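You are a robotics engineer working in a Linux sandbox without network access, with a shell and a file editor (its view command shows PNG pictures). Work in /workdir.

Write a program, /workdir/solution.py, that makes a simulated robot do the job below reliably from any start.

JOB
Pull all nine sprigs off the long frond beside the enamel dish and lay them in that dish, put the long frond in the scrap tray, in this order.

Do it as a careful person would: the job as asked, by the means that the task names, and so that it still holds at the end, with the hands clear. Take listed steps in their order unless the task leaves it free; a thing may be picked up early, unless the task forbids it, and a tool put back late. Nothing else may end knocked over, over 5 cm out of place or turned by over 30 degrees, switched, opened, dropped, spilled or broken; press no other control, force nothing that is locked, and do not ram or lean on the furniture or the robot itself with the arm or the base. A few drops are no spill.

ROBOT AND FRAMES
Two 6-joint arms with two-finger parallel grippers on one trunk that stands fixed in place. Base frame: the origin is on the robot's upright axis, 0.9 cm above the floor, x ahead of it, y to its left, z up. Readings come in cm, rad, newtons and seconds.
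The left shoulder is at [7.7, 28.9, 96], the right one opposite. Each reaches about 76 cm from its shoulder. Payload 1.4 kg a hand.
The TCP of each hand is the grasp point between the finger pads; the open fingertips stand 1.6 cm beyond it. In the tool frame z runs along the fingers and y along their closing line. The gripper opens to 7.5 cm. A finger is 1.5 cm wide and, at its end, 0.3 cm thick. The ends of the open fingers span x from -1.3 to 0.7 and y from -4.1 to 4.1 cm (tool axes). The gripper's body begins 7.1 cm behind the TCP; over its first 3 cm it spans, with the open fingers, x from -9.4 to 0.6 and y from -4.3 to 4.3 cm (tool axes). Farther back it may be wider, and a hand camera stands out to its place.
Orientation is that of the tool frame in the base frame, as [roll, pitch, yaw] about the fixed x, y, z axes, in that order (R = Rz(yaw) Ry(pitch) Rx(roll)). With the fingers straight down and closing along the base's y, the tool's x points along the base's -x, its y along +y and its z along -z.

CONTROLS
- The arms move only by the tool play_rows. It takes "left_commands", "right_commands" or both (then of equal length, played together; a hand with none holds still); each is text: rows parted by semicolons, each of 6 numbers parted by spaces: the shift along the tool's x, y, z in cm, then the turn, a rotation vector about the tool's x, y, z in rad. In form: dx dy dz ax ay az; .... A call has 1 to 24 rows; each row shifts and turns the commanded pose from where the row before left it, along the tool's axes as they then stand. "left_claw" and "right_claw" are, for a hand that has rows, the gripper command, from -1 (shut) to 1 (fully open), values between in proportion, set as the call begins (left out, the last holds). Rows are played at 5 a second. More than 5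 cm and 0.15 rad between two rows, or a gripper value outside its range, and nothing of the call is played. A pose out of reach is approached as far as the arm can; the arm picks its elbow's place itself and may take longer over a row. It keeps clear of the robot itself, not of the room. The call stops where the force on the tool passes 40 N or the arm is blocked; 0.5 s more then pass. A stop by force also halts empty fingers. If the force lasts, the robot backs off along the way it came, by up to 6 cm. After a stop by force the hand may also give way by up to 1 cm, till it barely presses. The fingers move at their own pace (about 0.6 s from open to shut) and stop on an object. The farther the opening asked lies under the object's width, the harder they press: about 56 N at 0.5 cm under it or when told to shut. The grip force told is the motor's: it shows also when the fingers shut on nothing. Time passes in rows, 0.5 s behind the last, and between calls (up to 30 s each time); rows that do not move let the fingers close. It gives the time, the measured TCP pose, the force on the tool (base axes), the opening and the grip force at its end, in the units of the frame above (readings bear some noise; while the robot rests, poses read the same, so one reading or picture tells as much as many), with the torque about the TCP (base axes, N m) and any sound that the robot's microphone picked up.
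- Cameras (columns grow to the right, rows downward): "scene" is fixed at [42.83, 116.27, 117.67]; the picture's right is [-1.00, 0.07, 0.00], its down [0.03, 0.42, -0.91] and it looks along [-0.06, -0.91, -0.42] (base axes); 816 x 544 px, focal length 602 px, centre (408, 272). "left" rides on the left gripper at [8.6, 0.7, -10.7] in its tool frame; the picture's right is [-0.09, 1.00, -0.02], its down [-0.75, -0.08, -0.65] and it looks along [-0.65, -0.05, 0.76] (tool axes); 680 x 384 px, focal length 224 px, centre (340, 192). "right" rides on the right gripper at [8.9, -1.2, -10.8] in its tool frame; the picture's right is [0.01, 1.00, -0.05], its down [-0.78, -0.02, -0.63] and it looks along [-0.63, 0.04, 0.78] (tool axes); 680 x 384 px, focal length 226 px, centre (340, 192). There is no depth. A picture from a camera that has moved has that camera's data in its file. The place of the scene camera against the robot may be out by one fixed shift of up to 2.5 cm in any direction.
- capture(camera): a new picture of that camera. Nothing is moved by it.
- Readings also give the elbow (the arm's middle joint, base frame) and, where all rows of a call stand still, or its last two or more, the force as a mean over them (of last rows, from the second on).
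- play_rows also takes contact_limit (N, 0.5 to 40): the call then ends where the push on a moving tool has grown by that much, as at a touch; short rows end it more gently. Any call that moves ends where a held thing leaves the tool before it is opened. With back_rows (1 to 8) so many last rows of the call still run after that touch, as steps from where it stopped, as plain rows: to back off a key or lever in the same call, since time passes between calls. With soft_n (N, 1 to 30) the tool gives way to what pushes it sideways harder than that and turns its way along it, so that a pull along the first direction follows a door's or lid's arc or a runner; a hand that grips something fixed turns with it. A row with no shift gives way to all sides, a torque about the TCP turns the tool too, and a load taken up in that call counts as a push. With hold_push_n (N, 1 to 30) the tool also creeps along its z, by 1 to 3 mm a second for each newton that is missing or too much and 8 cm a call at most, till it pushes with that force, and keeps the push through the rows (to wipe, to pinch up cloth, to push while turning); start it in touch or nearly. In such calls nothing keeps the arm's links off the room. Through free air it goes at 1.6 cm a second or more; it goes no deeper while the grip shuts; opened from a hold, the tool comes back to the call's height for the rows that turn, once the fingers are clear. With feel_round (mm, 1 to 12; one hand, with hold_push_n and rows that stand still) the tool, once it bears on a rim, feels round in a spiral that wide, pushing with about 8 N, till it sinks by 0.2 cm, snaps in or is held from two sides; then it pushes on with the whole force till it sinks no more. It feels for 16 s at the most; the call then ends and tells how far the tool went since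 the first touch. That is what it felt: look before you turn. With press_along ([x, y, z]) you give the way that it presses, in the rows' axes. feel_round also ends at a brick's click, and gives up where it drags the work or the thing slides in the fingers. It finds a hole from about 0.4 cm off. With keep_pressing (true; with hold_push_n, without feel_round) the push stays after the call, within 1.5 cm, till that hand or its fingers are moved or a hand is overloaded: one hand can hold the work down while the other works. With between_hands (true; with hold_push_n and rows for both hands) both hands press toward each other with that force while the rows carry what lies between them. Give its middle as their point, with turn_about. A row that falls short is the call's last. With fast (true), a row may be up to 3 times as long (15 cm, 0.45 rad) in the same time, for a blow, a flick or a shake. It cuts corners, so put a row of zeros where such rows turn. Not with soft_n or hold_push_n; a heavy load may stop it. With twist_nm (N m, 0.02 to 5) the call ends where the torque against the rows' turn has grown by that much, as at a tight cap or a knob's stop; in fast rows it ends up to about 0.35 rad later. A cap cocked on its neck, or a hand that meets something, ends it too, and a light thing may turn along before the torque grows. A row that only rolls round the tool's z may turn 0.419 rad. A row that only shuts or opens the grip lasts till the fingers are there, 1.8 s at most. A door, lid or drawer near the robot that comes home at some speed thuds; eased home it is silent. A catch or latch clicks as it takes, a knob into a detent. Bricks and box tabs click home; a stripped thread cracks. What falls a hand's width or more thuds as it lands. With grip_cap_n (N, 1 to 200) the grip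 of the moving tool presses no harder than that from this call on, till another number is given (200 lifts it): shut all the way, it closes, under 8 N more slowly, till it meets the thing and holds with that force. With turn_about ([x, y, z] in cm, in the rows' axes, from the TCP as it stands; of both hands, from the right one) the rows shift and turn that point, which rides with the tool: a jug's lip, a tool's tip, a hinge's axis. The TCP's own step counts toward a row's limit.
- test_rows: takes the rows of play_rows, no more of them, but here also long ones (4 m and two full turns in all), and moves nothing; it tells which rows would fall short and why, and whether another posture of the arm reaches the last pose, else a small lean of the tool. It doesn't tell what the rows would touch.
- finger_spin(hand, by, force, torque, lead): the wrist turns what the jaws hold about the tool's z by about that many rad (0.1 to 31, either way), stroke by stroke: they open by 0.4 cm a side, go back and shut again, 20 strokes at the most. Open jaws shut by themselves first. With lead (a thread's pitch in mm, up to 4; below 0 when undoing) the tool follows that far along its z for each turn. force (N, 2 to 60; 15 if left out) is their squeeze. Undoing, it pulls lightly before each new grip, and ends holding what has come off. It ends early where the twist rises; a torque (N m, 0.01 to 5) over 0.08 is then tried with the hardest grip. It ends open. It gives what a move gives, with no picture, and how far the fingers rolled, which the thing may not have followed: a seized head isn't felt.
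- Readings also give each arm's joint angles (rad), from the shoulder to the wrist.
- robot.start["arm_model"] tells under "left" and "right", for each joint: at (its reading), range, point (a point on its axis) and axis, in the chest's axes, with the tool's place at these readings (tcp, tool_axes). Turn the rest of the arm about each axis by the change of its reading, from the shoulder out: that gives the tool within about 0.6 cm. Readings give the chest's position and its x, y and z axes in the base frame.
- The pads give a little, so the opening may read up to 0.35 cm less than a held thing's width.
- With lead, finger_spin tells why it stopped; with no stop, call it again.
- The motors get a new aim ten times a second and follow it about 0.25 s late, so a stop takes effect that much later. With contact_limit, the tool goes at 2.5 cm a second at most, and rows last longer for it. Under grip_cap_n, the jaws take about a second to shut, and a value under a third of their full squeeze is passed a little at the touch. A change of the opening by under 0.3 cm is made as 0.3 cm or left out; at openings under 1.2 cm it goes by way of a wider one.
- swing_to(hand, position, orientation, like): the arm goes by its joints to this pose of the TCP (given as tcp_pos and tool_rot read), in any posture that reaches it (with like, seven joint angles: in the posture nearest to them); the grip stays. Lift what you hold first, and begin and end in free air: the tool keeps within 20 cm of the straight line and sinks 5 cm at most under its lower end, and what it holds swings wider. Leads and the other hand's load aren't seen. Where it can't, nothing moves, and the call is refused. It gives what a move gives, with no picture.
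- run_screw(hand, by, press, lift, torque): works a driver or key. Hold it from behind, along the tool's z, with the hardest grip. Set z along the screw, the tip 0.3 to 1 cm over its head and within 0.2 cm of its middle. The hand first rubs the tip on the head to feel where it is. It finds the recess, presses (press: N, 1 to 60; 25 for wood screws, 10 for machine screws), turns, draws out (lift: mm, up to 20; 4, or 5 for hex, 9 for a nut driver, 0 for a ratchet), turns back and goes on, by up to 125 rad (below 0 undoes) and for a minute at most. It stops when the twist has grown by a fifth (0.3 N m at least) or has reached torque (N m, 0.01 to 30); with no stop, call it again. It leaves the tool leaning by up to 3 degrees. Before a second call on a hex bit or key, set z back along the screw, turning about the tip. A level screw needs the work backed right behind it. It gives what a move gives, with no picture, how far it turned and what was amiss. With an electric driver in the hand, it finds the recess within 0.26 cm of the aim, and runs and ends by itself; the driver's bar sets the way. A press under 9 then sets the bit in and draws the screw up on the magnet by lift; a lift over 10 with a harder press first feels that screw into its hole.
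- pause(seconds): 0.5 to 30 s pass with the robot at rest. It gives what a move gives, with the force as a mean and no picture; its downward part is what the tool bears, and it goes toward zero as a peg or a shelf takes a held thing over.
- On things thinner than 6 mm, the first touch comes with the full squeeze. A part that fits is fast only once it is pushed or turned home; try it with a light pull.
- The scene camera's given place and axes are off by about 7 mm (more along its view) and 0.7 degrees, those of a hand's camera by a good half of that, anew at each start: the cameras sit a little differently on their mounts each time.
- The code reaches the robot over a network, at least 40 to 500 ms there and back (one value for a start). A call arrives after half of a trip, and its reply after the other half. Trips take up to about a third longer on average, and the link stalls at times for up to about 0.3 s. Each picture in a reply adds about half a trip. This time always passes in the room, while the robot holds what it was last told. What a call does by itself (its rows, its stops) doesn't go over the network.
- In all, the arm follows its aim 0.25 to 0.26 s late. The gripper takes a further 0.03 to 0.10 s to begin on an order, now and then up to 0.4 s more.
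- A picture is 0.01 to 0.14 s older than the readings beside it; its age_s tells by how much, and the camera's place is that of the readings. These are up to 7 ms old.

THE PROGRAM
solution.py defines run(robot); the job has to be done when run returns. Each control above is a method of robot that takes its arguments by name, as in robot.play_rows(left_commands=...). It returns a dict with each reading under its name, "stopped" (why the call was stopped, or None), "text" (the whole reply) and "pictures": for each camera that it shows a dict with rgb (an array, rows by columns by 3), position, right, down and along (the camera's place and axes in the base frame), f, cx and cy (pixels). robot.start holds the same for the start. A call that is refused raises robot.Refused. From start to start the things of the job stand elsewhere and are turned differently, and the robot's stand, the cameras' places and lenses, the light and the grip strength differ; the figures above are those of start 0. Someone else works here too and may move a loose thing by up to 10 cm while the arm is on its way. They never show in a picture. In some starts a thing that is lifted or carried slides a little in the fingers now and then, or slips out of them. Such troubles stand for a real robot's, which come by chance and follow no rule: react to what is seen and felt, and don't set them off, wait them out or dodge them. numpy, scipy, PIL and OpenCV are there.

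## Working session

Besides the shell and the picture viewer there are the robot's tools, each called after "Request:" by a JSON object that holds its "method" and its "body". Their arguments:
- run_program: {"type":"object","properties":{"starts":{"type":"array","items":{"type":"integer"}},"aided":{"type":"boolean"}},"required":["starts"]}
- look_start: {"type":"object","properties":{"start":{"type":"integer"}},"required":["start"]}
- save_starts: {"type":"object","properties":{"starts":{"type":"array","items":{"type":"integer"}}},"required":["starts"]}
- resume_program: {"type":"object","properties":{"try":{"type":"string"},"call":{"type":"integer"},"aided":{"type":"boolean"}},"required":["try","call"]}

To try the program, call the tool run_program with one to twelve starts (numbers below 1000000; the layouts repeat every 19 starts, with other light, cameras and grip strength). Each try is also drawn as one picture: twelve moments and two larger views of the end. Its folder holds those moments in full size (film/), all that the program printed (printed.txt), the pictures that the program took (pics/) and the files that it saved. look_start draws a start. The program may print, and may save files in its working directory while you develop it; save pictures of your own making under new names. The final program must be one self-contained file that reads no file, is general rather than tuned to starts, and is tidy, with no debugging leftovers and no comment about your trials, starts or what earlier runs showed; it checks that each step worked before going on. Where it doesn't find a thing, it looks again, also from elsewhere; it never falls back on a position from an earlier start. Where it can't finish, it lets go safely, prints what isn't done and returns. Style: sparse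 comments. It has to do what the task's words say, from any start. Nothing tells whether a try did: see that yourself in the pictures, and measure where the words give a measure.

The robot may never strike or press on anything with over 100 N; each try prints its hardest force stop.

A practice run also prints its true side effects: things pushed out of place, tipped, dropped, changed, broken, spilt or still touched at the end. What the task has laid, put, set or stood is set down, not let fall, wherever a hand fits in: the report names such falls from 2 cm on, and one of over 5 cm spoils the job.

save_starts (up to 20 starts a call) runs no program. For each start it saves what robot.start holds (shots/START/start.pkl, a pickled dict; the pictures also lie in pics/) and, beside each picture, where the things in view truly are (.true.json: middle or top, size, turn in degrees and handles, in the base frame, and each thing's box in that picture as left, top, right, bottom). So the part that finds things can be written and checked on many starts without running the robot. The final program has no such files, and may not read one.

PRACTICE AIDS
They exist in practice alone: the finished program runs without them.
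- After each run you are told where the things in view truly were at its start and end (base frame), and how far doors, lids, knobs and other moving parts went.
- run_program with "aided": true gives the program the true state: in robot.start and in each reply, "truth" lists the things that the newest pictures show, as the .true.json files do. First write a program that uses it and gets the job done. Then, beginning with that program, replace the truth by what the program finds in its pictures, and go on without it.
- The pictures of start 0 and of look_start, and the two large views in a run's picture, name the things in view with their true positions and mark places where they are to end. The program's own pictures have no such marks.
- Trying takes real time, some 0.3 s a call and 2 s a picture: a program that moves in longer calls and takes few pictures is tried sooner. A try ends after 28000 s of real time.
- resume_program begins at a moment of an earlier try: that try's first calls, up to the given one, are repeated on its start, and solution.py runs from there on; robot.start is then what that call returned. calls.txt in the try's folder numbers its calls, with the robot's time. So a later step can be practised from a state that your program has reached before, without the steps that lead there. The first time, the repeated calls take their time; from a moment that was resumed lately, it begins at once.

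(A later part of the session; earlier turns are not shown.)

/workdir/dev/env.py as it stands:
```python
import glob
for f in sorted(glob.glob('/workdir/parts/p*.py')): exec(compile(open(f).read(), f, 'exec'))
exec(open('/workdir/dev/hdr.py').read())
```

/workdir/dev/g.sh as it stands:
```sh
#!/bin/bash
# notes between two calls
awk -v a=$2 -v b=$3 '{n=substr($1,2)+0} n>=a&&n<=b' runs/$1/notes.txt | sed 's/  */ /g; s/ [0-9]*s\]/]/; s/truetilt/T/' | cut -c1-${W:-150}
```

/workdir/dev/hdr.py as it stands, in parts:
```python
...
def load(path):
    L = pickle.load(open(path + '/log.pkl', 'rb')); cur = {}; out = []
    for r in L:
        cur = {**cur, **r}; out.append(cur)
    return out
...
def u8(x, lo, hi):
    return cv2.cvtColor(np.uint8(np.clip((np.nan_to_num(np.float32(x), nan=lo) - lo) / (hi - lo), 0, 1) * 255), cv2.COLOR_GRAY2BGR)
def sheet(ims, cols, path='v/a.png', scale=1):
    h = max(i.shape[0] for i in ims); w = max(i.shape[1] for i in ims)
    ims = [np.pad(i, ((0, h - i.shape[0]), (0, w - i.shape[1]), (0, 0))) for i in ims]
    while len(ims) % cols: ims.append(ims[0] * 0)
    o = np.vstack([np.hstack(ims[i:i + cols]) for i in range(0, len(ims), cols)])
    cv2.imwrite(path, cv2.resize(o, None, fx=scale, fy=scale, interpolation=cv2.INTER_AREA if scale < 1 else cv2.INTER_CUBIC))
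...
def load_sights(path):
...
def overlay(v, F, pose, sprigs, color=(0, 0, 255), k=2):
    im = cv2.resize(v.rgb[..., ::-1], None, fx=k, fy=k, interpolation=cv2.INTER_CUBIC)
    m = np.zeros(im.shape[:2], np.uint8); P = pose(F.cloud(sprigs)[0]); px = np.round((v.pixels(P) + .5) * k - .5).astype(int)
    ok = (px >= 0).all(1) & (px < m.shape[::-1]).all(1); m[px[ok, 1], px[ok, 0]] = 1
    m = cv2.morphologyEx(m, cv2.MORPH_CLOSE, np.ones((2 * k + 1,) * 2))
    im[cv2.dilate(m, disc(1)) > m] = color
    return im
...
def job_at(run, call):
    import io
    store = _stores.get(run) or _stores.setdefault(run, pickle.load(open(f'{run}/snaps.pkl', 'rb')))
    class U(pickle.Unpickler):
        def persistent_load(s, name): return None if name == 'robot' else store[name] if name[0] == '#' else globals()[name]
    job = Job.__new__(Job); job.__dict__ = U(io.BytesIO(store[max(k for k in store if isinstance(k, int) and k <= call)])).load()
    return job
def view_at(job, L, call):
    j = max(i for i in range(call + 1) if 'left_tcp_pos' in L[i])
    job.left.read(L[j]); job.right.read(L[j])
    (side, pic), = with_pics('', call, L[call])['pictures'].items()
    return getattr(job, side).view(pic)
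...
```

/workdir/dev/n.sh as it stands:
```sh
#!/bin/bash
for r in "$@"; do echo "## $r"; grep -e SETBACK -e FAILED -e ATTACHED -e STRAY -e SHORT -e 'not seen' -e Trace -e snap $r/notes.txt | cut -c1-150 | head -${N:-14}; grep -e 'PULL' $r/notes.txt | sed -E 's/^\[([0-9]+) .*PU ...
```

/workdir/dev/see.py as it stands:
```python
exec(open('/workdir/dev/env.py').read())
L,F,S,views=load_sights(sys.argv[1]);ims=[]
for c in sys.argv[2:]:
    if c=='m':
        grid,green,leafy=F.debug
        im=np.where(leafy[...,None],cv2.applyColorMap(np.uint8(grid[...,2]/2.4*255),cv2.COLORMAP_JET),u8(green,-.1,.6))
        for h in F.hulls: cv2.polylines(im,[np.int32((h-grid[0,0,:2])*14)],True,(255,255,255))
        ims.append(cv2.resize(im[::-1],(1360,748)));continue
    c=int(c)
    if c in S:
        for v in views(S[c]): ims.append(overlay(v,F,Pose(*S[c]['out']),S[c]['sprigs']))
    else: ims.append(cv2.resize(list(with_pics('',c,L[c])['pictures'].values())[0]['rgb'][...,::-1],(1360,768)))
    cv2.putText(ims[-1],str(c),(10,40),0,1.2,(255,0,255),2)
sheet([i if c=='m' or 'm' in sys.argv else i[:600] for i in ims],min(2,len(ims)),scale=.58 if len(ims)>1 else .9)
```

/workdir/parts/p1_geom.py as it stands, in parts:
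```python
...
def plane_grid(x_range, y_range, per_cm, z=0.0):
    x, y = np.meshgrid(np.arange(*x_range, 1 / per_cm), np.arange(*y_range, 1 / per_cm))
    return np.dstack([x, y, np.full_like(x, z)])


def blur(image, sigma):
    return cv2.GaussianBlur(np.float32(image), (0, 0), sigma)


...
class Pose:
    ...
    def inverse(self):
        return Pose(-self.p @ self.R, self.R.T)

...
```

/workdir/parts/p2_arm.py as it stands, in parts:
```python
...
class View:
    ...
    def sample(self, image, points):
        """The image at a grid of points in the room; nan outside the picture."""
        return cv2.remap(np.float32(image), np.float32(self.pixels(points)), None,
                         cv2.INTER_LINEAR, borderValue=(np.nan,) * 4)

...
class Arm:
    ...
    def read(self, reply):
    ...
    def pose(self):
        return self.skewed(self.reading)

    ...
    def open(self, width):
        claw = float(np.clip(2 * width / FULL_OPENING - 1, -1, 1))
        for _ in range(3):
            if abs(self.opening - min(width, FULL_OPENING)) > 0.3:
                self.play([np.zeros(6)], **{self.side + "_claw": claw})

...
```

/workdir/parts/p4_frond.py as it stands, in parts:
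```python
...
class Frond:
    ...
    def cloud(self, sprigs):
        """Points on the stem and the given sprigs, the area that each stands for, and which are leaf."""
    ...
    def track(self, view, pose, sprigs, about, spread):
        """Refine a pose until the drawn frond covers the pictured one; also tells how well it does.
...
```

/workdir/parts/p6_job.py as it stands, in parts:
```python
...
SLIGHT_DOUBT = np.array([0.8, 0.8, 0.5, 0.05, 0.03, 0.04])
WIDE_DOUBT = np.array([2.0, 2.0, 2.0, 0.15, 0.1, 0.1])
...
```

View /workdir/v/a.png

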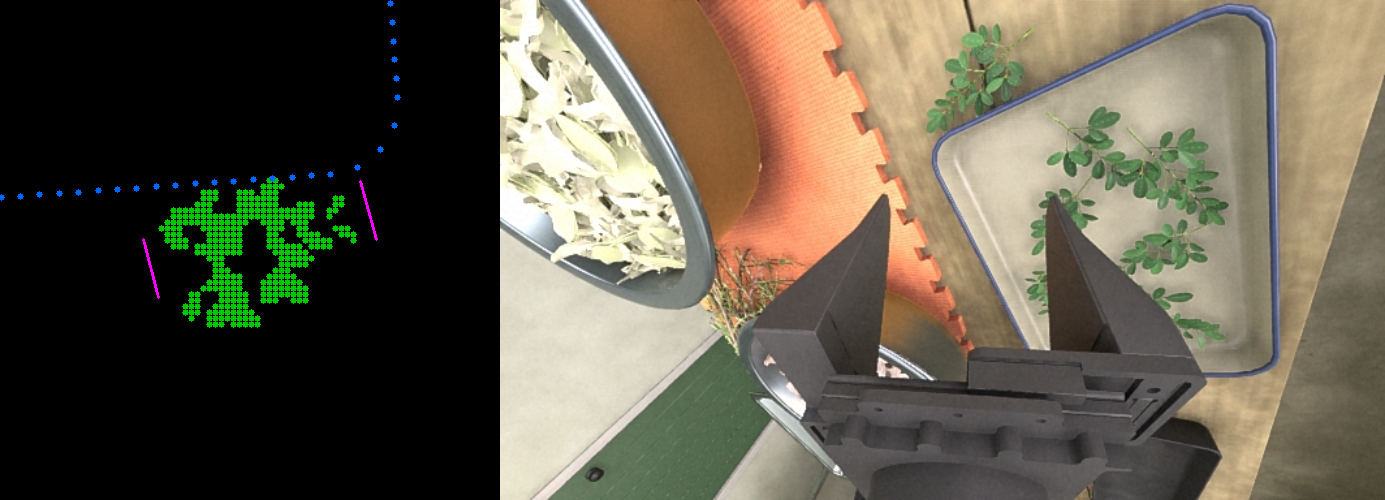

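Request:
{"method": "run_program", "body": {"starts": [134,136,138,144,145,146], "aided": true}}

```text
start 134: the program ran to its end; ended at 122 s after 95 calls; force stops 0; side effects: none; picture: runs/038_start134/film.png
truly, at the start (base frame, cm): enamel dish middle [40.4, 6.1, 77.5], turned 92.0 degrees; leafy sprig middle [43.1, -41.1, 76.9], turned 76.0 degrees; leafy sprig middle [34.3, -39.5, 76.9], turned 76.0 degrees; leafy sprig middle [44.4, -33.7, 76.9], turned 76.0 degrees; leafy sprig middle [36.3, -32.0, 76.9], turned 76.0 degrees; leafy sprig middle [45.9, -26.1, 76.9], turned 76.0 degrees; leafy sprig middle [39.1, -24.2, 76.9], turned 76.0 degrees; leafy sprig middle [47.3, -19.6, 76.9], turned 76.0 degrees; leafy sprig middle [41.2, -17.5, 76.9], turned 76.0 degrees; leafy sprig middle [45.1, -13.2, 76.9], turned 76.0 degrees; long frond middle [40.5, -33.0, 76.3], turned 76.0 degrees; scrap tray top [36.3, 45.1, 76.4], turned 86.0 degrees
truly, at the end (base frame, cm): enamel dish middle [40.4, 6.1, 77.5], turned 92.0 degrees; leafy sprig middle [43.2, -41.0, 76.9], turned 76.0 degrees; leafy sprig middle [34.4, -39.3, 76.9], turned 76.0 degrees; leafy sprig middle [44.6, -33.6, 76.9], turned 76.0 degrees; leafy sprig middle [36.5, -31.9, 76.9], turned 76.0 degrees; leafy sprig middle [46.2, -26.0, 76.9], turned 76.0 degrees; leafy sprig middle [39.4, -24.0, 76.9], turned 76.0 degrees; leafy sprig middle [47.7, -19.6, 76.9], turned 76.0 degrees; leafy sprig middle [41.6, -17.4, 76.9], turned 76.0 degrees; leafy sprig middle [45.5, -13.2, 76.9], turned 76.0 degrees; long frond middle [40.7, -32.8, 76.3], turned 76.0 degrees; scrap tray top [36.3, 45.1, 76.4], turned 86.0 degrees
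Not done: not all sprigs are in the dish, and the frond isn't in the scrap tray (the frond isn't where it was expected).

start 136: the program ran to its end; ended at 562 s after 392 calls; force stops 0; side effects: none; picture: runs/038_start136/film.png
truly, at the start (base frame, cm): enamel dish middle [43.6, 11.1, 75.7], turned 102.0 degrees; leafy sprig middle [48.5, -36.5, 75.1], turned 92.0 degrees; leafy sprig middle [39.6, -37.2, 75.1], turned 92.0 degrees; leafy sprig middle [47.8, -28.9, 75.1], turned 92.0 degrees; leafy sprig middle [39.5, -29.5, 75.1], turned 92.0 degrees; leafy sprig middle [47.1, -21.2, 75.1], turned 92.0 degrees; leafy sprig middle [40.0, -21.2, 75.1], turned 92.0 degrees; leafy sprig middle [46.8, -14.6, 75.1], turned 92.0 degrees; leafy sprig middle [40.3, -14.2, 75.1], turned 92.0 degrees; leafy sprig middle [42.9, -9.1, 75.1], turned 92.0 degrees; long frond middle [43.8, -29.3, 74.5], turned 92.0 degrees; scrap tray top [38.0, 49.5, 74.6], turned 81.0 degrees; steel bowl middle [69.8, 25.4, 80.7], turned 99.0 degrees; scrap tray middle [38.0, 49.5, 75.9], turned 81.0 degrees
truly, at the end (base frame, cm): enamel dish middle [43.6, 11.1, 75.7], turned 102.0 degrees; leafy sprig middle [47.6, 1.4, 75.5], turned -87.0 degrees; leafy sprig middle [41.8, 3.9, 75.7], turned 104.0 degrees; leafy sprig middle [46.4, 8.6, 75.5], turned 112.0 degrees; leafy sprig middle [38.9, 9.4, 75.7], turned 23.0 degrees; leafy sprig middle [43.2, 13.2, 75.5], turned 63.0 degrees; leafy sprig middle [36.9, 16.6, 75.5], turned 94.0 degrees; leafy sprig middle [44.9, 18.9, 75.8], turned 77.0 degrees; leafy sprig middle [47.5, 22.9, 75.5], turned 19.0 degrees; leafy sprig middle [39.7, 21.5, 75.5], turned 159.0 degrees; long frond middle [39.0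, 48.4, 74.9], turned -99.0 degrees; scrap tray top [38.5, 49.9, 74.6], turned 80.0 degrees; scrap tray middle [38.5, 49.9, 75.9], turned 80.0 degrees; moringa sprig middle [58.0, 59.7, 75.5], turned 94.0 degrees; moringa sprig middle [58.8, 61.9, 76.6], turned 94.0 degrees; moringa sprig middle [63.0, 57.7, 77.0], turned 94.0 degrees

start 138: the program ran to its end; ended at 516 s after 370 calls; force stops 0; side effects: long frond was let fall 2 cm into its place; picture: runs/038_start138/film.png
truly, at the start (base frame, cm): enamel dish middle [49.0, 16.5, 77.3], turned 101.0 degrees; leafy sprig middle [47.9, -35.5, 76.7], turned 69.0 degrees; leafy sprig middle [39.4, -32.7, 76.7], turned 69.0 degrees; leafy sprig middle [50.1, -28.2, 76.7], turned 69.0 degrees; leafy sprig middle [42.3, -25.6, 76.7], turned 69.0 degrees; leafy sprig middle [52.5, -20.9, 76.7], turned 69.0 degrees; leafy sprig middle [46.0, -18.1, 76.7], turned 69.0 degrees; leafy sprig middle [54.8, -14.6, 76.7], turned 69.0 degrees; leafy sprig middle [49.0, -11.8, 76.7], turned 69.0 degrees; leafy sprig middle [53.4, -8.0, 76.7], turned 69.0 degrees; long frond middle [46.4, -27.0, 76.1], turned 69.0 degrees; scrap tray top [51.0, 59.1, 76.2], turned 87.0 degrees
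truly, at the end (base frame, cm): enamel dish middle [49.0, 16.5, 77.3], turned 101.0 degrees; leafy sprig middle [46.2, 9.8, 77.1], turned 100.0 degrees; leafy sprig middle [52.9, 16.1, 77.1], turned 0.0 degrees; leafy sprig middle [49.9, 6.7, 77.1], turned 104.0 degrees; leafy sprig middle [44.3, 14.8, 77.1], turned -15.0 degrees; leafy sprig middle [44.2, 20.1, 77.1], turned 32.0 degrees; leafy sprig middle [52.3, 21.3, 77.1], turned -10.0 degrees; leafy sprig middle [47.2, 26.1, 77.1], turned 163.0 degrees; leafy sprig middle [51.9, 27.1, 77.1], turned 4.0 degrees; leafy sprig middle [42.4, 25.3, 77.1], turned 152.0 degrees; long frond middle [51.0, 58.8, 76.5], turned -92.0 degrees; scrap tray top [50.6, 59.2, 76.2], turned 87.0 degrees; scrap tray middle [50.6, 59.2, 77.5], turned 87.0 degrees; moringa sprig middle [67.6, 62.5, 77.1], turned 89.0 degrees; moringa sprig middle [68.6, 64.5, 78.2], turned 89.0 degrees; moringa sprig middle [72.4, 60.0, 78.6], turned 89.0 degrees

start 144: the program ran to its end; ended at 647 s after 385 calls; force stops 0; side effects: none; picture: runs/038_start144/film.png
truly, at the start (base frame, cm): enamel dish middle [51.4, 29.6, 76.5], turned 93.0 degrees; leafy sprig middle [61.7, -18.7, 75.9], turned 110.0 degrees; leafy sprig middle [53.4, -22.2, 75.9], turned 110.0 degrees; leafy sprig middle [58.6, -11.8, 75.9], turned 110.0 degrees; leafy sprig middle [51.0, -15.0, 75.9], turned 110.0 degrees; leafy sprig middle [55.6, -4.7, 75.9], turned 110.0 degrees; leafy sprig middle [48.9, -6.9, 75.9], turned 110.0 degrees; leafy sprig middle [53.3, 1.5, 75.9], turned 110.0 degrees; leafy sprig middle [47.0, -0.2, 75.9], turned 110.0 degrees; leafy sprig middle [47.9, 5.6, 75.9], turned 110.0 degrees; long frond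 middle [55.0, -13.4, 75.3], turned 110.0 degrees; scrap tray top [53.1, 65.9, 75.4], turned 92.0 degrees
truly, at the end (base frame, cm): enamel dish middle [51.4, 29.6, 76.5], turned 93.0 degrees; leafy sprig middle [55.3, 23.7, 76.3], turned 72.0 degrees; leafy sprig middle [48.1, 25.9, 77.4], turned 73.0 degrees; leafy sprig middle [44.1, 24.2, 77.6], turned 13.0 degrees; leafy sprig middle [53.9, 29.8, 76.3], turned 82.0 degrees; leafy sprig middle [46.6, 32.7, 76.5], turned 121.0 degrees; leafy sprig middle [53.4, 34.6, 76.6], turned 125.0 degrees; leafy sprig middle [45.9, 38.5, 76.6], turned 167.0 degrees; leafy sprig middle [56.0, 39.1, 76.3], turned 12.0 degrees; leafy sprig middle [49.3, 39.5, 76.4], turned 29.0 degrees; long frond middle [53.5, 65.8, 75.7], turned -88.0 degrees; scrap tray top [53.0, 66.0, 75.4], turned 92.0 degrees; scrap tray middle [53.0, 66.0, 76.8], turned 92.0 degrees; moringa sprig middle [66.7, 75.6, 76.3], turned 96.0 degrees; moringa sprig middle [67.5, 77.8, 77.4], turned 96.0 degrees; moringa sprig middle [71.8, 73.8, 77.8], turned 96.0 degrees

start 145: the program ran to its end; ended at 613 s after 404 calls; force stops 0; side effects: none; picture: runs/038_start145/film.png
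truly, at the start (base frame, cm): enamel dish middle [50.2, 8.8, 76.6], turned 90.0 degrees; leafy sprig middle [59.7, -36.3, 76.1], turned 109.0 degrees; leafy sprig middle [51.4, -39.6, 76.1], turned 109.0 degrees; leafy sprig middle [56.8, -29.3, 76.1], turned 109.0 degrees; leafy sprig middle [49.1, -32.3, 76.1], turned 109.0 degrees; leafy sprig middle [54.0, -22.1, 76.1], turned 109.0 degrees; leafy sprig middle [47.2, -24.2, 76.1], turned 109.0 degrees; leafy sprig middle [51.7, -15.9, 76.1], turned 109.0 degrees; leafy sprig middle [45.4, -17.4, 76.1], turned 109.0 degrees; leafy sprig middle [46.4, -11.7, 76.1], turned 109.0 degrees; long frond middle [53.2, -30.8, 75.4], turned 109.0 degrees; scrap tray top [54.3, 44.5, 75.5], turned 98.0 degrees
truly, at the end (base frame, cm): enamel dish middle [50.1, 8.7, 76.6], turned 90.0 degrees; leafy sprig middle [48.9, 5.2, 78.4], turned 96.0 degrees; leafy sprig middle [48.2, 8.6, 76.7], turned 119.0 degrees; leafy sprig middle [49.8, 2.1, 76.5], turned 85.0 degrees; leafy sprig middle [54.3, 12.7, 76.5], turned 30.0 degrees; leafy sprig middle [44.8, 13.3, 76.5], turned 161.0 degrees; leafy sprig middle [49.8, 16.1, 76.7], turned 36.0 degrees; leafy sprig middle [44.2, 0.7, 76.5], turned 113.0 degrees; leafy sprig middle [54.9, 18.5, 76.5], turned 9.0 degrees; leafy sprig middle [45.3, 18.8, 76.5], turned 140.0 degrees; long frond middle [54.0, 44.3, 75.8], turned -82.0 degrees; scrap tray top [54.1, 44.5, 75.5], turned 98.0 degrees; scrap tray middle [54.1, 44.5, 76.9], turned 98.0 degrees; moringa sprig middle [65.7, 58.7, 76.5], turned 95.0 degrees; moringa sprig middle [66.5, 60.9, 77.6], turned 95.0 degrees; moringa sprig middle [70.7, 56.7, 78.0], turned 95.0 degrees

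start 146: the program ran to its end; ended at 576 s after 448 calls; force stops 0; side effects: none; picture: runs/038_start146/film.png
truly, at the start (base frame, cm): enamel dish middle [41.7, 14.6, 76.4], turned 98.0 degrees; leafy sprig middle [43.4, -33.2, 75.8], turned 62.0 degrees; leafy sprig middle [35.3, -29.3, 75.8], turned 62.0 degrees; leafy sprig middle [46.6, -26.3, 75.8], turned 62.0 degrees; leafy sprig middle [39.1, -22.7, 75.8], turned 62.0 degrees; leafy sprig middle [49.9, -19.3, 75.8], turned 62.0 degrees; leafy sprig middle [43.8, -15.8, 75.8], turned 62.0 degrees; leafy sprig middle [53.0, -13.4, 75.8], turned 62.0 degrees; leafy sprig middle [47.6, -9.9, 75.8], turned 62.0 degrees; leafy sprig middle [52.4, -6.7, 75.8], turned 62.0 degrees; long frond middle [43.0, -24.6, 75.2], turned 62.0 degrees; scrap tray top [40.2, 57.1, 75.3], turned 82.0 degrees; steel bowl middle [69.6, 28.5, 81.4], turned 81.0 degrees
truly, at the end (base frame, cm): enamel dish middle [41.6, 14.7, 76.4], turned 97.0 degrees; leafy sprig middle [40.5, 14.2, 76.2], turned -46.0 degrees; leafy sprig middle [36.9, 4.4, 77.5], turned 100.0 degrees; leafy sprig middle [44.8, 8.0, 76.2], turned 96.0 degrees; leafy sprig middle [45.9, 18.0, 76.2], turned 18.0 degrees; leafy sprig middle [36.0, 18.0, 76.2], turned 116.0 degrees; leafy sprig middle [34.8, 9.7, 76.2], turned -150.0 degrees; leafy sprig middle [40.8, 22.0, 76.2], turned 158.0 degrees; leafy sprig middle [44.5, 24.4, 76.2], turned 19.0 degrees; leafy sprig middle [35.8, 23.6, 76.2], turned 147.0 degrees; long frond middle [41.8, 57.3, 75.6], turned -96.0 degrees; scrap tray top [40.0, 57.3, 75.3], turned 82.0 degrees; scrap tray middle [40.0, 57.3, 76.6], turned 82.0 degrees; moringa sprig middle [57.2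, 65.4, 76.2], turned 94.0 degrees; moringa sprig middle [58.0, 67.6, 77.3], turned 94.0 degrees; moringa sprig middle [62.2, 63.4, 77.7], turned 94.0 degrees
```

```bash
cd /workdir; N=12 bash dev/n.sh runs/038*; W=170 bash dev/g.sh 038_start134 0 100
```

```text
## runs/038_start134
[61 86s] SETBACK the frond isn't where it was expected
[63 90s] SETBACK the frond isn't where it was expected
[65 92s] SETBACK the frond isn't where it was expected
[67 94s] SETBACK the frond isn't where it was expected
[69 96s] SETBACK the frond isn't where it was expected
[71 98s] SETBACK the frond isn't where it was expected
[71 98s] FAILED the frond isn't where it was expected

[95 122s] cpu 29.64
## runs/038_start136
[323 451s] SETBACK the frond isn't where it was expected
[383 551s]      SHORT left [0.75 0.69 1.47] 0.78
[384 552s]      SHORT left [1.01 0.8  1.7 ] 0.78
[385 553s]      SHORT left [1.03 0.79 1.91] 0.78
78:s8 175 4.6 3.75 3.74 2 1;106:s7 -120 4.6 4.52 4.07 2 1;136:s6 -70 4.5 4.02 4.02 1 1;165:s5 -110 4.5 3.72 3.71 2 1;190:s4 -75 5.2 4.4 4.4 1 1;217:s3 -110 4.8 4.24 4.21 1 1;243:s2 -64 4.9 4.24 4.24 1 1;310:s1 -105 5.0 3.82 3.81 1 1;341:s0 109 4.8 4.13 4.12 1 1;
[392 562s] cpu 64.47
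## runs/038_start138
[234 322s]      SHORT stopped in row 4 (left hand): the held thing left the tool; the commanded pose is now the measured one
[236 328s] SETBACK a sprig slipped out of the hand
[324 451s]      SHORT stopped in row 4 (left hand): the held thing left the tool; the commanded pose is now the measured one
[326 457s] SETBACK a sprig slipped out of the hand
75:s8 175 4.4 4.05 4.05 1 1;101:s7 -115 4.9 4.11 4.1 1 1;128:s6 -70 4.5 3.94 3.94 1 1;154:s5 -104 4.9 4.03 4.03 1 1;181:s4 -75 5.2 4.35 4.35 1 1;209:s3 -110 4.8 4.27 4.28 1 1;234:s2 -69 5.1 4.81 2.21 0 1;298:s1 -105 5.1 4.45 4.45 1 1;324:s0 -74 5.1 4.54 1.72 0 1;
[370 516s] cpu 59.92
## runs/038_start144
[136 230s]      SHORT left [ 0.29 -0.    1.55] 0.6
[280 468s]      SHORT stopped in row 4 (left hand): the held thing left the tool; the commanded pose is now the measured one
[282 474s] SETBACK a sprig slipped out of the hand
78:s8 -5 4.4 4.04 4.04 1 1;103:s7 -115 4.8 4.34 4.34 1 1;130:s6 -70 4.5 3.76 3.76 1 1;201:s5 -110 4.6 3.76 3.76 1 1;227:s4 -75 5.2 4.3 4.3 1 1;255:s3 -116 4.6 3.8 3.78 2 1;280:s2 -68 5.0 4.82 2.0 0 1;300:s1 -108 5.0 4.6 4.58 1 1;333:s0 -74 4.9 4.34 4.24 1 1;
[385 646s] cpu 79.21
## runs/038_start145
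[137 205s]      SHORT left [-0.77 -1.16 -0.61] 0.41
[138 207s]      SHORT stopped in row 3 (left hand): the held thing left the tool; the commanded pose is now the measured one
[140 211s] SETBACK a sprig slipped out of the hand
[190 285s]      SHORT right [1.36 1.52 0.23] 0.42
[191 287s]      SHORT left [-0.88 -0.86 -0.67] 0.31
[192 288s]      SHORT right [1.66 1.62 0.49] 0.44
[300 448s]      SHORT stopped in row 4 (left hand): the held thing left the tool; the commanded pose is now the measured one
[302 454s] SETBACK a sprig slipped out of the hand
[355 535s]      SHORT stopped in row 4 (left hand): the held thing left the tool; the commanded pose is now the measured one
[357 542s] SETBACK a sprig slipped out of the hand
83:s8 175 4.6 3.89 3.89 2 1;111:s7 -115 4.9 4.1 4.1 1 1;138:s6 -70 4.5 3.76 2.0 2 1;160:s5 -109 4.6 4.21 4.21 1 1;192:s4 -75 5.3 4.05 4.1 5 1;272:s3 -110 4.8 4.13 4.13 1 1;300:s2 -69 5.0 4.66 3.9 0 1;327:s1 -105 5.2 4.48 4.48 1 1;355:s0 -74 5.1 4.35 1.76 0 1;
[404 612s] cpu 62.66
## runs/038_start146
[168 218s]      SHORT stopped in row 4 (left hand): the held thing left the tool; the commanded pose is now the measured one
[168 218s] SETBACK stopped in row 4 (left hand): the held thing left the tool; the commanded pose is now the measured one
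[173 225s] SETBACK a sprig slipped out of the hand
[258 339s]      SHORT stopped in row 4 (left hand): the held thing left the tool; the commanded pose is now the measured one
[260 344s] SETBACK a sprig slipped out of the hand
[334 430s]      SHORT left [ 0.66 -0.91  0.86] 0.32
[336 432s]      SHORT left [ 1.12 -1.26  1.23] 0.27
[337 432s]      SHORT left [ 1.44 -1.46  1.56] 0.23
[338 433s]      SHORT left [ 1.63 -1.57  1.7 ] 0.21
[340 435s]      SHORT left [ 1.43 -1.32  1.44] 0.13
[343 436s] SETBACK the frond isn't where it was expected
[356 459s] ATTACHED [0, 1] -> [0] [] [ nan 0.    nan 0.05  nan  nan  nan  nan  nan]
74:s8 175 4.4 4.04 4.04 1 1;104:s7 -120 4.7 4.42 3.96 2 1;134:s6 -70 4.6 4.0 4.0 1 1;167:s5 -110 4.6 4.21 4.21 1 1;192:s4 -75 5.3 4.54 4.54 1 1;219:s3 -110 4.8 4.09 4.09 1 1;258:s2 -69 5.1 4.81 1.63 0 1;399:s0 -74 5.1 4.63 1.83 0 1;
[448 576s] cpu 73.93
[0] == find_dish
[7] camera shift left [-0.17 -0.1 0.1 ]
[7] skew [-2.62 1.51 0.45] misses 0.57
[7] dish ERR [0.22 0.68 0.21] yaw 2.6 T 0
[7] == find_tray
[11] tray ERR [ 0.55 -0.63 -0.07] yaw 2.5 T 0
[11] == learn_frond
[13] spot 0.75 [ 39.42 -33.22 76.81] 72.1
[15] spot 0.66 [ 39.48 -32.99 76.81] 72.1
[35] camera shift right [-0.66 0.02 0.34]
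[35] BA 870 637 [-1.4 -0.07 -4.04] 1.21
[35] plane [-0.04 0.4 ] -0.09 209 0.17
[35] stem [ 0.1 -2.15 0.3 ] 0.19 0.23
[35] learnt likeness [0.96 0.98 0.98 0.99 0.98 0.98 0.94 0.97 0.98 0.98]
[35] learnt ERR [-0.16 -0.21 0.12] yaw 0.5 T 0
[35] == pick_up_frond
[35] pick right [2.1 0. 0.68] [ 0.52 0. -0.85]
[39] sight 0.98 x [ 0.03 -0.6 0.16] [-0. 0.1 -0.2] ERR [ 0.43 -0.33 0.27] yaw 0.3 T 0 tilt [-0.2 0.4]
[39] line_up 3.2 [-0.06 -0.4 -0.13] [ 0. -0.3 -0.4]
[44] sight 0.98 x [ 0.11 0.01 -0. ] [-0.2 -0.2 0.1] ERR [ 0.44 -0.22 0.27] yaw 0.4 T 0 tilt [0.1 0.2]
[44] line_up 0.4 [-0.15 -0.06 -0.1 ] [ 0.1 -0.7 0.2]
[51] touched True 0.37
[53] width 0.48
[58] sight 0.98 x [-0.07 0.12 -0.02] [-0.1 -0.1 -0.3] ERR [ 0.47 -0.34 0.31] yaw 0.1 T 2 tilt [1.7 0.3]
[58] == pluck
[60] sight 0.42 x [-0.04 -0.71 -0.47] [ 3.5 0.5 -1.7] ERR [ 1.59 -0.64 -0.28] yaw -1.5 T 2 tilt [1.3 4. ]
[60] sight 0.38 x [-0.04 -0.53 -0.33] [ 4. 0.5 -1.5] ERR [ 1.37 -0.59 -0.15] yaw -1.4 T 2 tilt [1.3 4.4]
[61] sight 0.98 x [ 0. 0.01 -0.02] [-0.1 -0.1 -0.1] ERR [ 0.48 -0.34 0.32] yaw 0.1 T 2 tilt [1.8 0.2]
[61] sight 0.42 x [-0.05 -0.72 -0.46] [ 3.6 0.5 -1.7] ERR [ 1.57 -0.65 -0.28] yaw -1.6 T 2 tilt [1.3 3.8]
[61] sight 0.38 x [-0.04 -0.54 -0.33] [ 4. 0.5 -1.5] ERR [ 1.36 -0.59 -0.15] yaw -1.4 T 2 tilt [1.3 4.2]
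[61] SETBACK the frond isn't where it was expected
[61] == pluck
[63] sight 0.54 x [ 0.28 -0.84 -0.48] [ 2.9 1.3 -1.5] ERR [ 1.76 -0.34 -0.47] yaw -1.4 T 2 tilt [0.6 3.2]
[63] sight 0.45 x [ 0.2 -0.7 -0.45] [ 3.3 0.8 -1.2] ERR [ 1.54 -0.38 -0.31] yaw -1.2 T 2 tilt [1.1 3.5]
[63] SETBACK the frond isn't where it was expected
[63] == pluck
[65] sight 0.5 x [ 0.18 -0.82 -0.53] [ 3.1 1. -1.7] ERR [ 1.77 -0.45 -0.45] yaw -1.6 T 2 tilt [0.9 3.4]
[65] sight 0.41 x [ 0.09 -0.68 -0.49] [ 3.4 0.4 -1.4] ERR [ 1.54 -0.49 -0.25] yaw -1.3 T 2 tilt [1.5 3.7]
[65] SETBACK the frond isn't where it was expected
[65] == pluck
[67] sight 0.52 x [ 0.23 -0.84 -0.51] [ 3.1 1.1 -1.6] ERR [ 1.78 -0.39 -0.46] yaw -1.5 T 2 tilt [0.8 3.4]
[67] sight 0.44 x [ 0.16 -0.71 -0.47] [ 3.4 0.6 -1.3] ERR [ 1.56 -0.41 -0.3 ] yaw -1.2 T 2 tilt [1.2 3.7]
[67] SETBACK the frond isn't where it was expected
[67] == pluck
[69] sight 0.5 x [ 0.23 -0.78 -0.5 ] [ 3.2 0.9 -1.5] ERR [ 1.7 -0.38 -0.4 ] yaw -1.4 T 2 tilt [0.9 3.5]
[69] sight 0.46 x [ 0.25 -0.7 -0.44] [ 3.3 0.8 -1.2] ERR [ 1.55 -0.32 -0.31] yaw -1.1 T 2 tilt [1.1 3.5]
[69] SETBACK the frond isn't where it was expected
[69] == pluck
[71] sight 0.57 x [ 0.42 -0.82 -0.45] [ 2.8 1.3 -1.2] ERR [ 1.71 -0.18 -0.43] yaw -1.1 T 2 tilt [0.6 3.1]
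[71] sight 0.52 x [ 0.4 -0.74 -0.4 ] [ 2.9 1.2 -1. ] ERR [ 1.58 -0.17 -0.36] yaw -0.9 T 2 tilt [0.7 3.2]
[71] SETBACK the frond isn't where it was expected
[71] FAILED the frond isn't where it was expected
[92] touched True 0.07
[95] cpu 29.64
```

```bash
cd /workdir; python3 dev/see.py runs/038_start134 60 63
```

```text
(no output)
```

View /workdir/v/a.png

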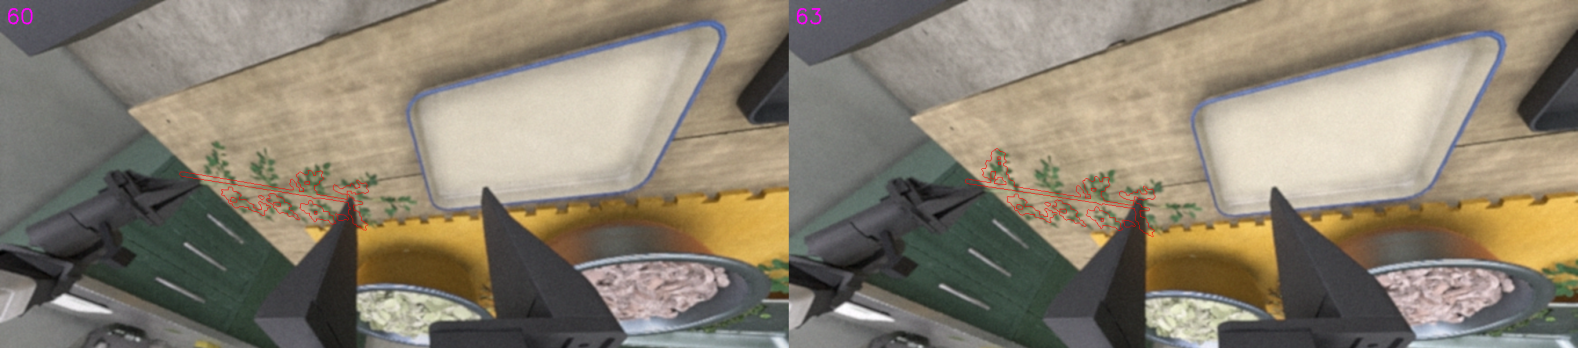

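```bash
cd /workdir; sed -n 40,80p dev/hdr.py; cat > dev/t50.py <<'E'
exec(open('/workdir/dev/env.py').read())
import re
note=lambda *a:None
for run in sys.argv[1:]:
    L,F,S,views=load_sights(run)
    first=next(int(re.match(r'\[(\d+)',l)[1]) for l in open(run+'/notes.txt') if '== pluck' in l)
    _,ss=pickle.load(open(run+'/sights.pkl','rb'))
    s=next(s for s in ss if s['call']>first);v,=views(s);pose=Pose(*s['pose']);o=[]
    for doubt,sh in ((SLIGHT_DOUBT,(0,0,0)),(WIDE_DOUBT,(0,0,0)),(np.array([3,3,1,.05,.03,.04]),(0,0,0)),(SLIGHT_DOUBT,(3,0,0))):
        p,fit=F.track(v,pose@Pose(sh),s['sprigs'],s['about'],doubt)
        o.append(f"{fit:.2f}{pose.inverse(p([25,0,0]))-[25,0,0]}")
    print(run[5:],*o)
E
python3 dev/t50.py runs/038* runs/031*
```

```text
            assert s.L[s.i]['call'][0] == name, ('replay diverged', s.i)
            return with_pics(s.path, s.i, s.L[s.i])
        return call
def load_sights(path):
    L = load2(path); model, S = pickle.load(open(path + '/sights.pkl', 'rb'))
    F = Frond.__new__(Frond); F.leaves, F.hulls, F.debug = model
    def views(s):
        out = []
        for i, cam, tool, opening, clutter in s['views']:
            pic = list(with_pics(path, i, L[i])['pictures'].values())[0]
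            v = View(pic, Pose(*cam), Pose(*tool), opening, np.eye(3)); v.clutter = np.unpackbits(clutter).reshape(v.leaf.shape) > 0; out.append(v)
        return out
    return L, F, {s['call']: s for s in S}, views
def overlay(v, F, pose, sprigs, color=(0, 0, 255), k=2):
    im = cv2.resize(v.rgb[..., ::-1], None, fx=k, fy=k, interpolation=cv2.INTER_CUBIC)
    m = np.zeros(im.shape[:2], np.uint8); P = pose(F.cloud(sprigs)[0]); px = np.round((v.pixels(P) + .5) * k - .5).astype(int)
    ok = (px >= 0).all(1) & (px < m.shape[::-1]).all(1); m[px[ok, 1], px[ok, 0]] = 1
    m = cv2.morphologyEx(m, cv2.MORPH_CLOSE, np.ones((2 * k + 1,) * 2))
    im[cv2.dilate(m, disc(1)) > m] = color
    return im
_stores = {}
def job_at(run, call):
    import io
    store = _stores.get(run) or _stores.setdefault(run, pickle.load(open(f'{run}/snaps.pkl', 'rb')))
    class U(pickle.Unpickler):
        def persistent_load(s, name): return None if name == 'robot' else store[name] if name[0] == '#' else globals()[name]
    job = Job.__new__(Job); job.__dict__ = U(io.BytesIO(store[max(k for k in store if isinstance(k, int) and k <= call)])).load()
    return job
def view_at(job, L, call):
    j = max(i for i in range(call + 1) if 'left_tcp_pos' in L[i])
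    job.left.read(L[j]); job.right.read(L[j])
    (side, pic), = with_pics('', call, L[call])['pictures'].items()
    return getattr(job, side).view(pic)
def truth_at(L, call, name):
    for r in L[call::-1]:
        for t in r.get('truth') or []:
            if t['name'] == name: return t
038_start134 0.42[-0.05 -1.34 -0.67] 0.50[-1.62 -3.7  -3.02] 0.45[-1.43 -3.26 -2.  ] 0.66[ 2.01 -0.07 -0.1 ]
038_start136 0.89[-0.77  0.88 -0.4 ] 0.89[-0.93  0.82 -0.6 ] 0.90[-0.87  0.85 -0.52] 0.34[ 2.02  0.07 -0.34]
038_start138 0.94[ 0.01  0.04 -0.19] 0.95[-0.02  0.01 -0.24] 0.95[ 0.03  0.04 -0.17] 0.94[0.24 0.18 0.07]
038_start144 0.93[ 0.01 -0.44  0.09] 0.93[ 0.01 -0.45  0.09] 0.93[ 0.02 -0.44  0.1 ] 0.92[ 0.32 -0.24  0.45]
038_start145 0.92[ 0.06 -0.63  0.47] 0.92[ 0.1  -0.61  0.52] 0.92[ 0.06 -0.65  0.48] 0.93[ 0.49 -0.3   0.91]
038_start146 0.90[-0.58  1.88 -0.38] 0.96[-0.67  1.96 -0.49] 0.95[-0.6   2.   -0.39] 0.37[ 2.02  0.51 -0.36]
031_start101 0.94[-1.38  0.05  0.25] 0.95[-1.44  0.01  0.16] 0.95[-1.43  0.02  0.19] 0.41[ 2.47 -1.11 -1.82]
031_start109 0.93[-0.45  0.81 -0.78] 0.94[-0.61  0.75 -0.97] 0.94[-0.48  0.82 -0.82] 0.72[0.71 0.93 0.29]
031_start110 0.92[-0.86  0.61  0.38] 0.93[-0.95  0.59  0.28] 0.93[-0.9   0.62  0.34] 0.35[ 2.28 -0.73 -0.73]
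031_start112 0.97[ 0.02 -0.92  0.84] 0.97[ 0.07 -0.9   0.9 ] 0.97[ 0.05 -0.92  0.87] 0.92[ 0.37 -0.61  1.19]
031_start114 0.81[ 0.35 -0.77 -0.8 ] 0.75[ 0.12 -1.07 -1.02] 0.82[ 0.28 -0.94 -0.87] 0.81[ 1.17 -0.09 -0.1 ]
031_start99 0.94[-0.88  0.63  0.1 ] 0.94[-1.02  0.54 -0.02] 0.94[-0.99  0.57  0.01] 0.45[ 1.98  0.66 -0.03]
```

```bash
cd /workdir; cat > dev/t51.py <<'E'
exec(open('/workdir/dev/env.py').read())
import re
note=lambda *a:None
ims=[]
for run in sys.argv[1:]:
    L,F,S,views=load_sights(run)
    first=next(int(re.match(r'\[(\d+)',l)[1]) for l in open(run+'/notes.txt') if '== pluck' in l)
    _,ss=pickle.load(open(run+'/sights.pkl','rb'))
    s=next(s for s in ss if s['call']>first);v,=views(s);pose=Pose(*s['pose']);o=[]
    job=job_at(run,s['call']);st=job.site.strip
    rays=v.rays(np.dstack(np.indices(v.leaf.shape)[::-1]))@st.R;c=st.inverse(v.camera.p);hit=c+rays*(c[2]/np.maximum(-rays[...,2:],.2))
    off=hit[...,0]<job.site.near_end-2
    for mask in (0,1):
      if mask: v.clutter|=off
      for sh in ((0,0,0),(1.5,0,0),(0,2,0),(0,-2,0)):
        p,fit=F.track(v,pose@Pose(sh),s['sprigs'],s['about'],SLIGHT_DOUBT)
        o.append(f"{fit:.2f}"+f"{pose.inverse(p([25,0,0]))-[25,0,0]}"*(not any(sh)))
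      o.append('|')
    print(run[5:],*o)
    a=overlay(v,F,pose,s['sprigs'],k=1); b=u8(v.leaf,0,1); b[off,0]=160; ims+=[a,b]
sheet(ims[:4],2)
E
python3 dev/t51.py runs/038_start134 runs/031_start114 runs/038_start146 runs/031_start101
```

```text
038_start134 0.42[-0.05 -1.34 -0.67] 0.65 0.39 0.45 | 0.42[-0.11 -1.35 -0.64] 0.65 0.40 0.46 |
031_start114 0.81[ 0.35 -0.77 -0.8 ] 0.82 0.70 0.68 | 0.86[ 0.38 -0.75 -0.82] 0.86 0.75 0.81 |
038_start146 0.90[-0.58  1.88 -0.38] 0.82 0.95 0.55 | 0.92[-0.6   1.9  -0.39] 0.87 0.96 0.58 |
031_start101 0.94[-1.38  0.05  0.25] 0.94 0.94 0.94 | 0.95[-1.38  0.05  0.25] 0.94 0.94 0.94 |
```

View /workdir/v/a.png

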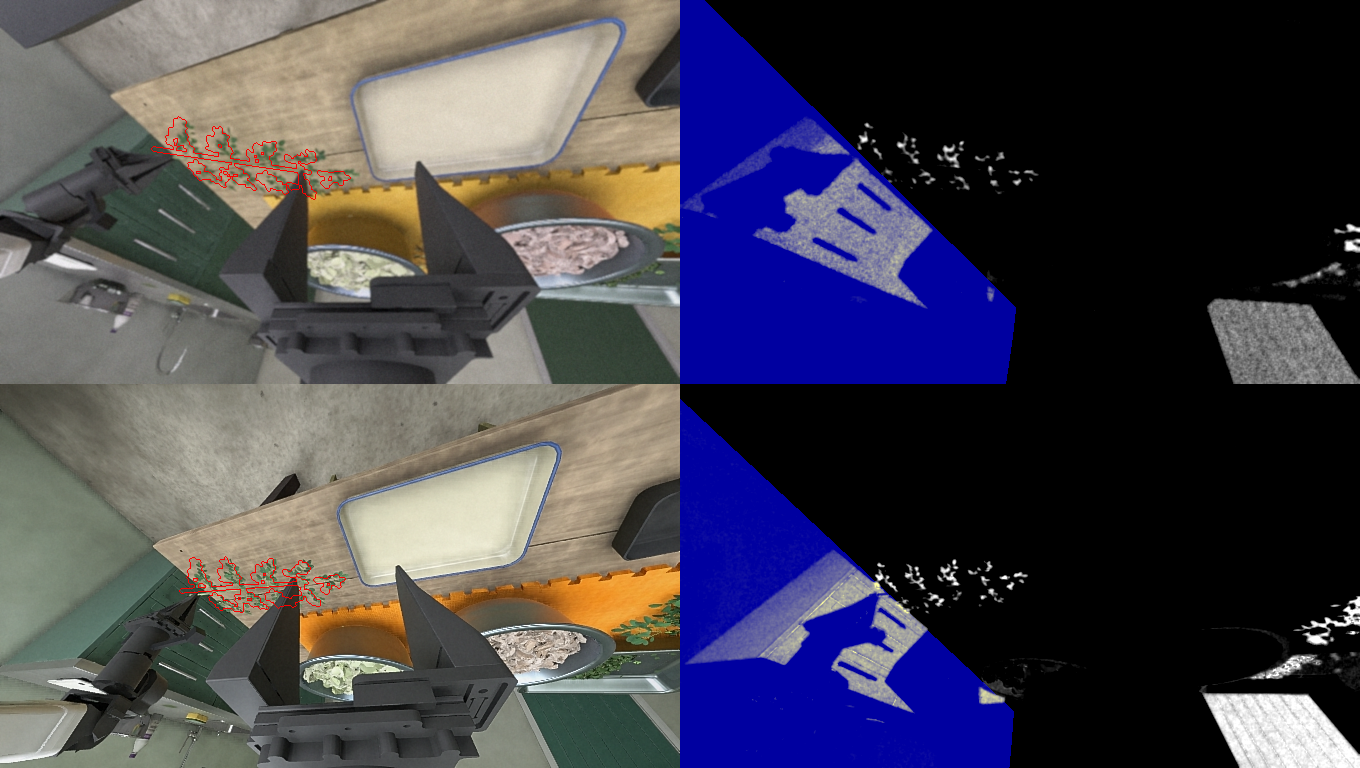

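```bash
cd /workdir; cat > dev/t52.py <<'E'
exec(open('/workdir/dev/env.py').read())
import re
note=lambda *a:None
_compare=compare
def gain_compare(*a):
    w,s,d,seen,sh=_compare(*a)
    return w,s,d,seen*np.clip(sh@d/(sh@seen+1e-6),1,3),sh
for run in sys.argv[1:]:
    L,F,S,views=load_sights(run)
    first=next(int(re.match(r'\[(\d+)',l)[1]) for l in open(run+'/notes.txt') if '== pluck' in l)
    _,ss=pickle.load(open(run+'/sights.pkl','rb'))
    s=next(s for s in ss if s['call']>first);v,=views(s);pose=Pose(*s['pose']);o=[]
    P=pose(F.cloud(s['sprigs'])[0]); g=v.sample(v.green,P[None,::10]);bg=v.sample(v.green,pose(plane_grid((5,35),(10,14),2,-4)))
    o.append(f"bg{np.nanmedian(bg):.2f} leaf{np.nanpercentile(g,97):.2f}")
    for compare in (_compare,gain_compare):
      for sh in ((0,0,0),(1.5,0,0),(-1.5,0,0),(0,2,0),(0,-2,0)):
        p,fit=F.track(v,pose@Pose(sh),s['sprigs'],s['about'],SLIGHT_DOUBT)
        o.append(f"{fit:.2f}"+f"{pose.inverse(p([25,0,0]))-[25,0,0]}"*(not any(sh)))
      o.append('|')
    print(run[5:],*o)
E
python3 dev/t52.py runs/038* runs/031*
```

```text
038_start134 bg-0.02 leaf0.22 0.42[-0.05 -1.34 -0.67] 0.65 0.31 0.39 0.45 | 0.81[ 1.53 -0.22 -0.43] 0.81 0.49 0.79 0.81 |
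038_start136 bg-0.05 leaf0.39 0.89[-0.77  0.88 -0.4 ] 0.88 0.89 0.90 0.64 | 0.90[-0.65  0.96 -0.25] 0.90 0.90 0.90 0.84 |
038_start138 bg0.01 leaf0.40 0.94[ 0.01  0.04 -0.19] 0.94 0.94 0.94 0.94 | 0.95[ 0.08  0.08 -0.1 ] 0.95 0.95 0.95 0.95 |
038_start144 bg-0.03 leaf0.43 0.93[ 0.01 -0.44  0.09] 0.93 0.92 0.92 0.92 | 0.93[ 0.11 -0.38  0.22] 0.93 0.93 0.93 0.93 |
038_start145 bg0.01 leaf0.37 0.92[ 0.06 -0.63  0.47] 0.93 0.92 0.92 0.92 | 0.93[ 0.19 -0.54  0.61] 0.93 0.92 0.92 0.93 |
038_start146 bg0.03 leaf0.35 0.90[-0.58  1.88 -0.38] 0.82 0.91 0.95 0.55 | 0.95[-0.55  2.01 -0.32] 0.94 0.95 0.96 0.65 |
031_start101 bg-0.02 leaf0.33 0.94[-1.38  0.05  0.25] 0.94 0.94 0.94 0.94 | 0.95[-1.35  0.06  0.3 ] 0.95 0.95 0.95 0.95 |
031_start109 bg-0.00 leaf0.37 0.93[-0.45  0.81 -0.78] 0.93 0.93 0.94 0.70 | 0.94[-0.44  0.84 -0.75] 0.94 0.94 0.94 0.79 |
031_start110 bg-0.07 leaf0.35 0.92[-0.86  0.61  0.38] 0.90 0.92 0.92 0.72 | 0.93[-0.76  0.69  0.52] 0.93 0.93 0.93 0.92 |
031_start112 bg0.07 leaf0.43 0.97[ 0.02 -0.92  0.84] 0.97 0.97 0.92 0.97 | 0.97[ 0.03 -0.92  0.84] 0.97 0.97 0.93 0.97 |
031_start114 bg-0.04 leaf0.30 0.81[ 0.35 -0.77 -0.8 ] 0.82 0.44 0.70 0.68 | 0.85[ 0.7  -0.51 -0.52] 0.85 0.84 0.82 0.85 |
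031_start99 bg0.03 leaf0.38 0.94[-0.88  0.63  0.1 ] 0.94 0.94 0.94 0.94 | 0.94[-0.82  0.68  0.17] 0.94 0.94 0.94 0.94 |
```

```bash
cd /workdir; cat > dev/t53.py <<'E'
exec(open('/workdir/dev/env.py').read())
note=lambda *a:None
for run in sys.argv[1:]:
    try: L,F,S,views=load_sights(run)
    except Exception: continue
    if 'call' not in L[1] or not any(k in S for k in range(30,50)): continue
    o=[]
    for side in ('left','right'):
        ss=[s for s in S.values() if side in L[s['views'][0][0]]['pictures'] and len(s['sprigs'])>7][:3]
        for s in ss:
            v,=views(s);g=v.sample(v.green,Pose(*s['out'])(np.vstack(F.leaves[:8]))[None,::10]);o.append(f"{np.nanpercentile(g,50):.2f}/{np.nanpercentile(g,95):.2f}")
        o.append('|')
    job=job_at(run,30);c=max(i for i in range(14) if 'left' in (L[i].get('pictures') or {}));v=view_at(job,L,c)
    print(run[5:],*o,'pile',np.percentile(blur(v.green,1.5),[99,99.8]))
E
python3 dev/t53.py runs/02[0-3]* runs/03[0-38]*
```

```text
Traceback (most recent call last):
  File "/workdir/dev/t53.py", line 13, in <module>
    job=job_at(run,30);c=max(i for i in range(14) if 'left' in (L[i].get('pictures') or {}));v=view_at(job,L,c)
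  File "<string>", line 66, in job_at
ValueError: max() iterable argument is empty
```

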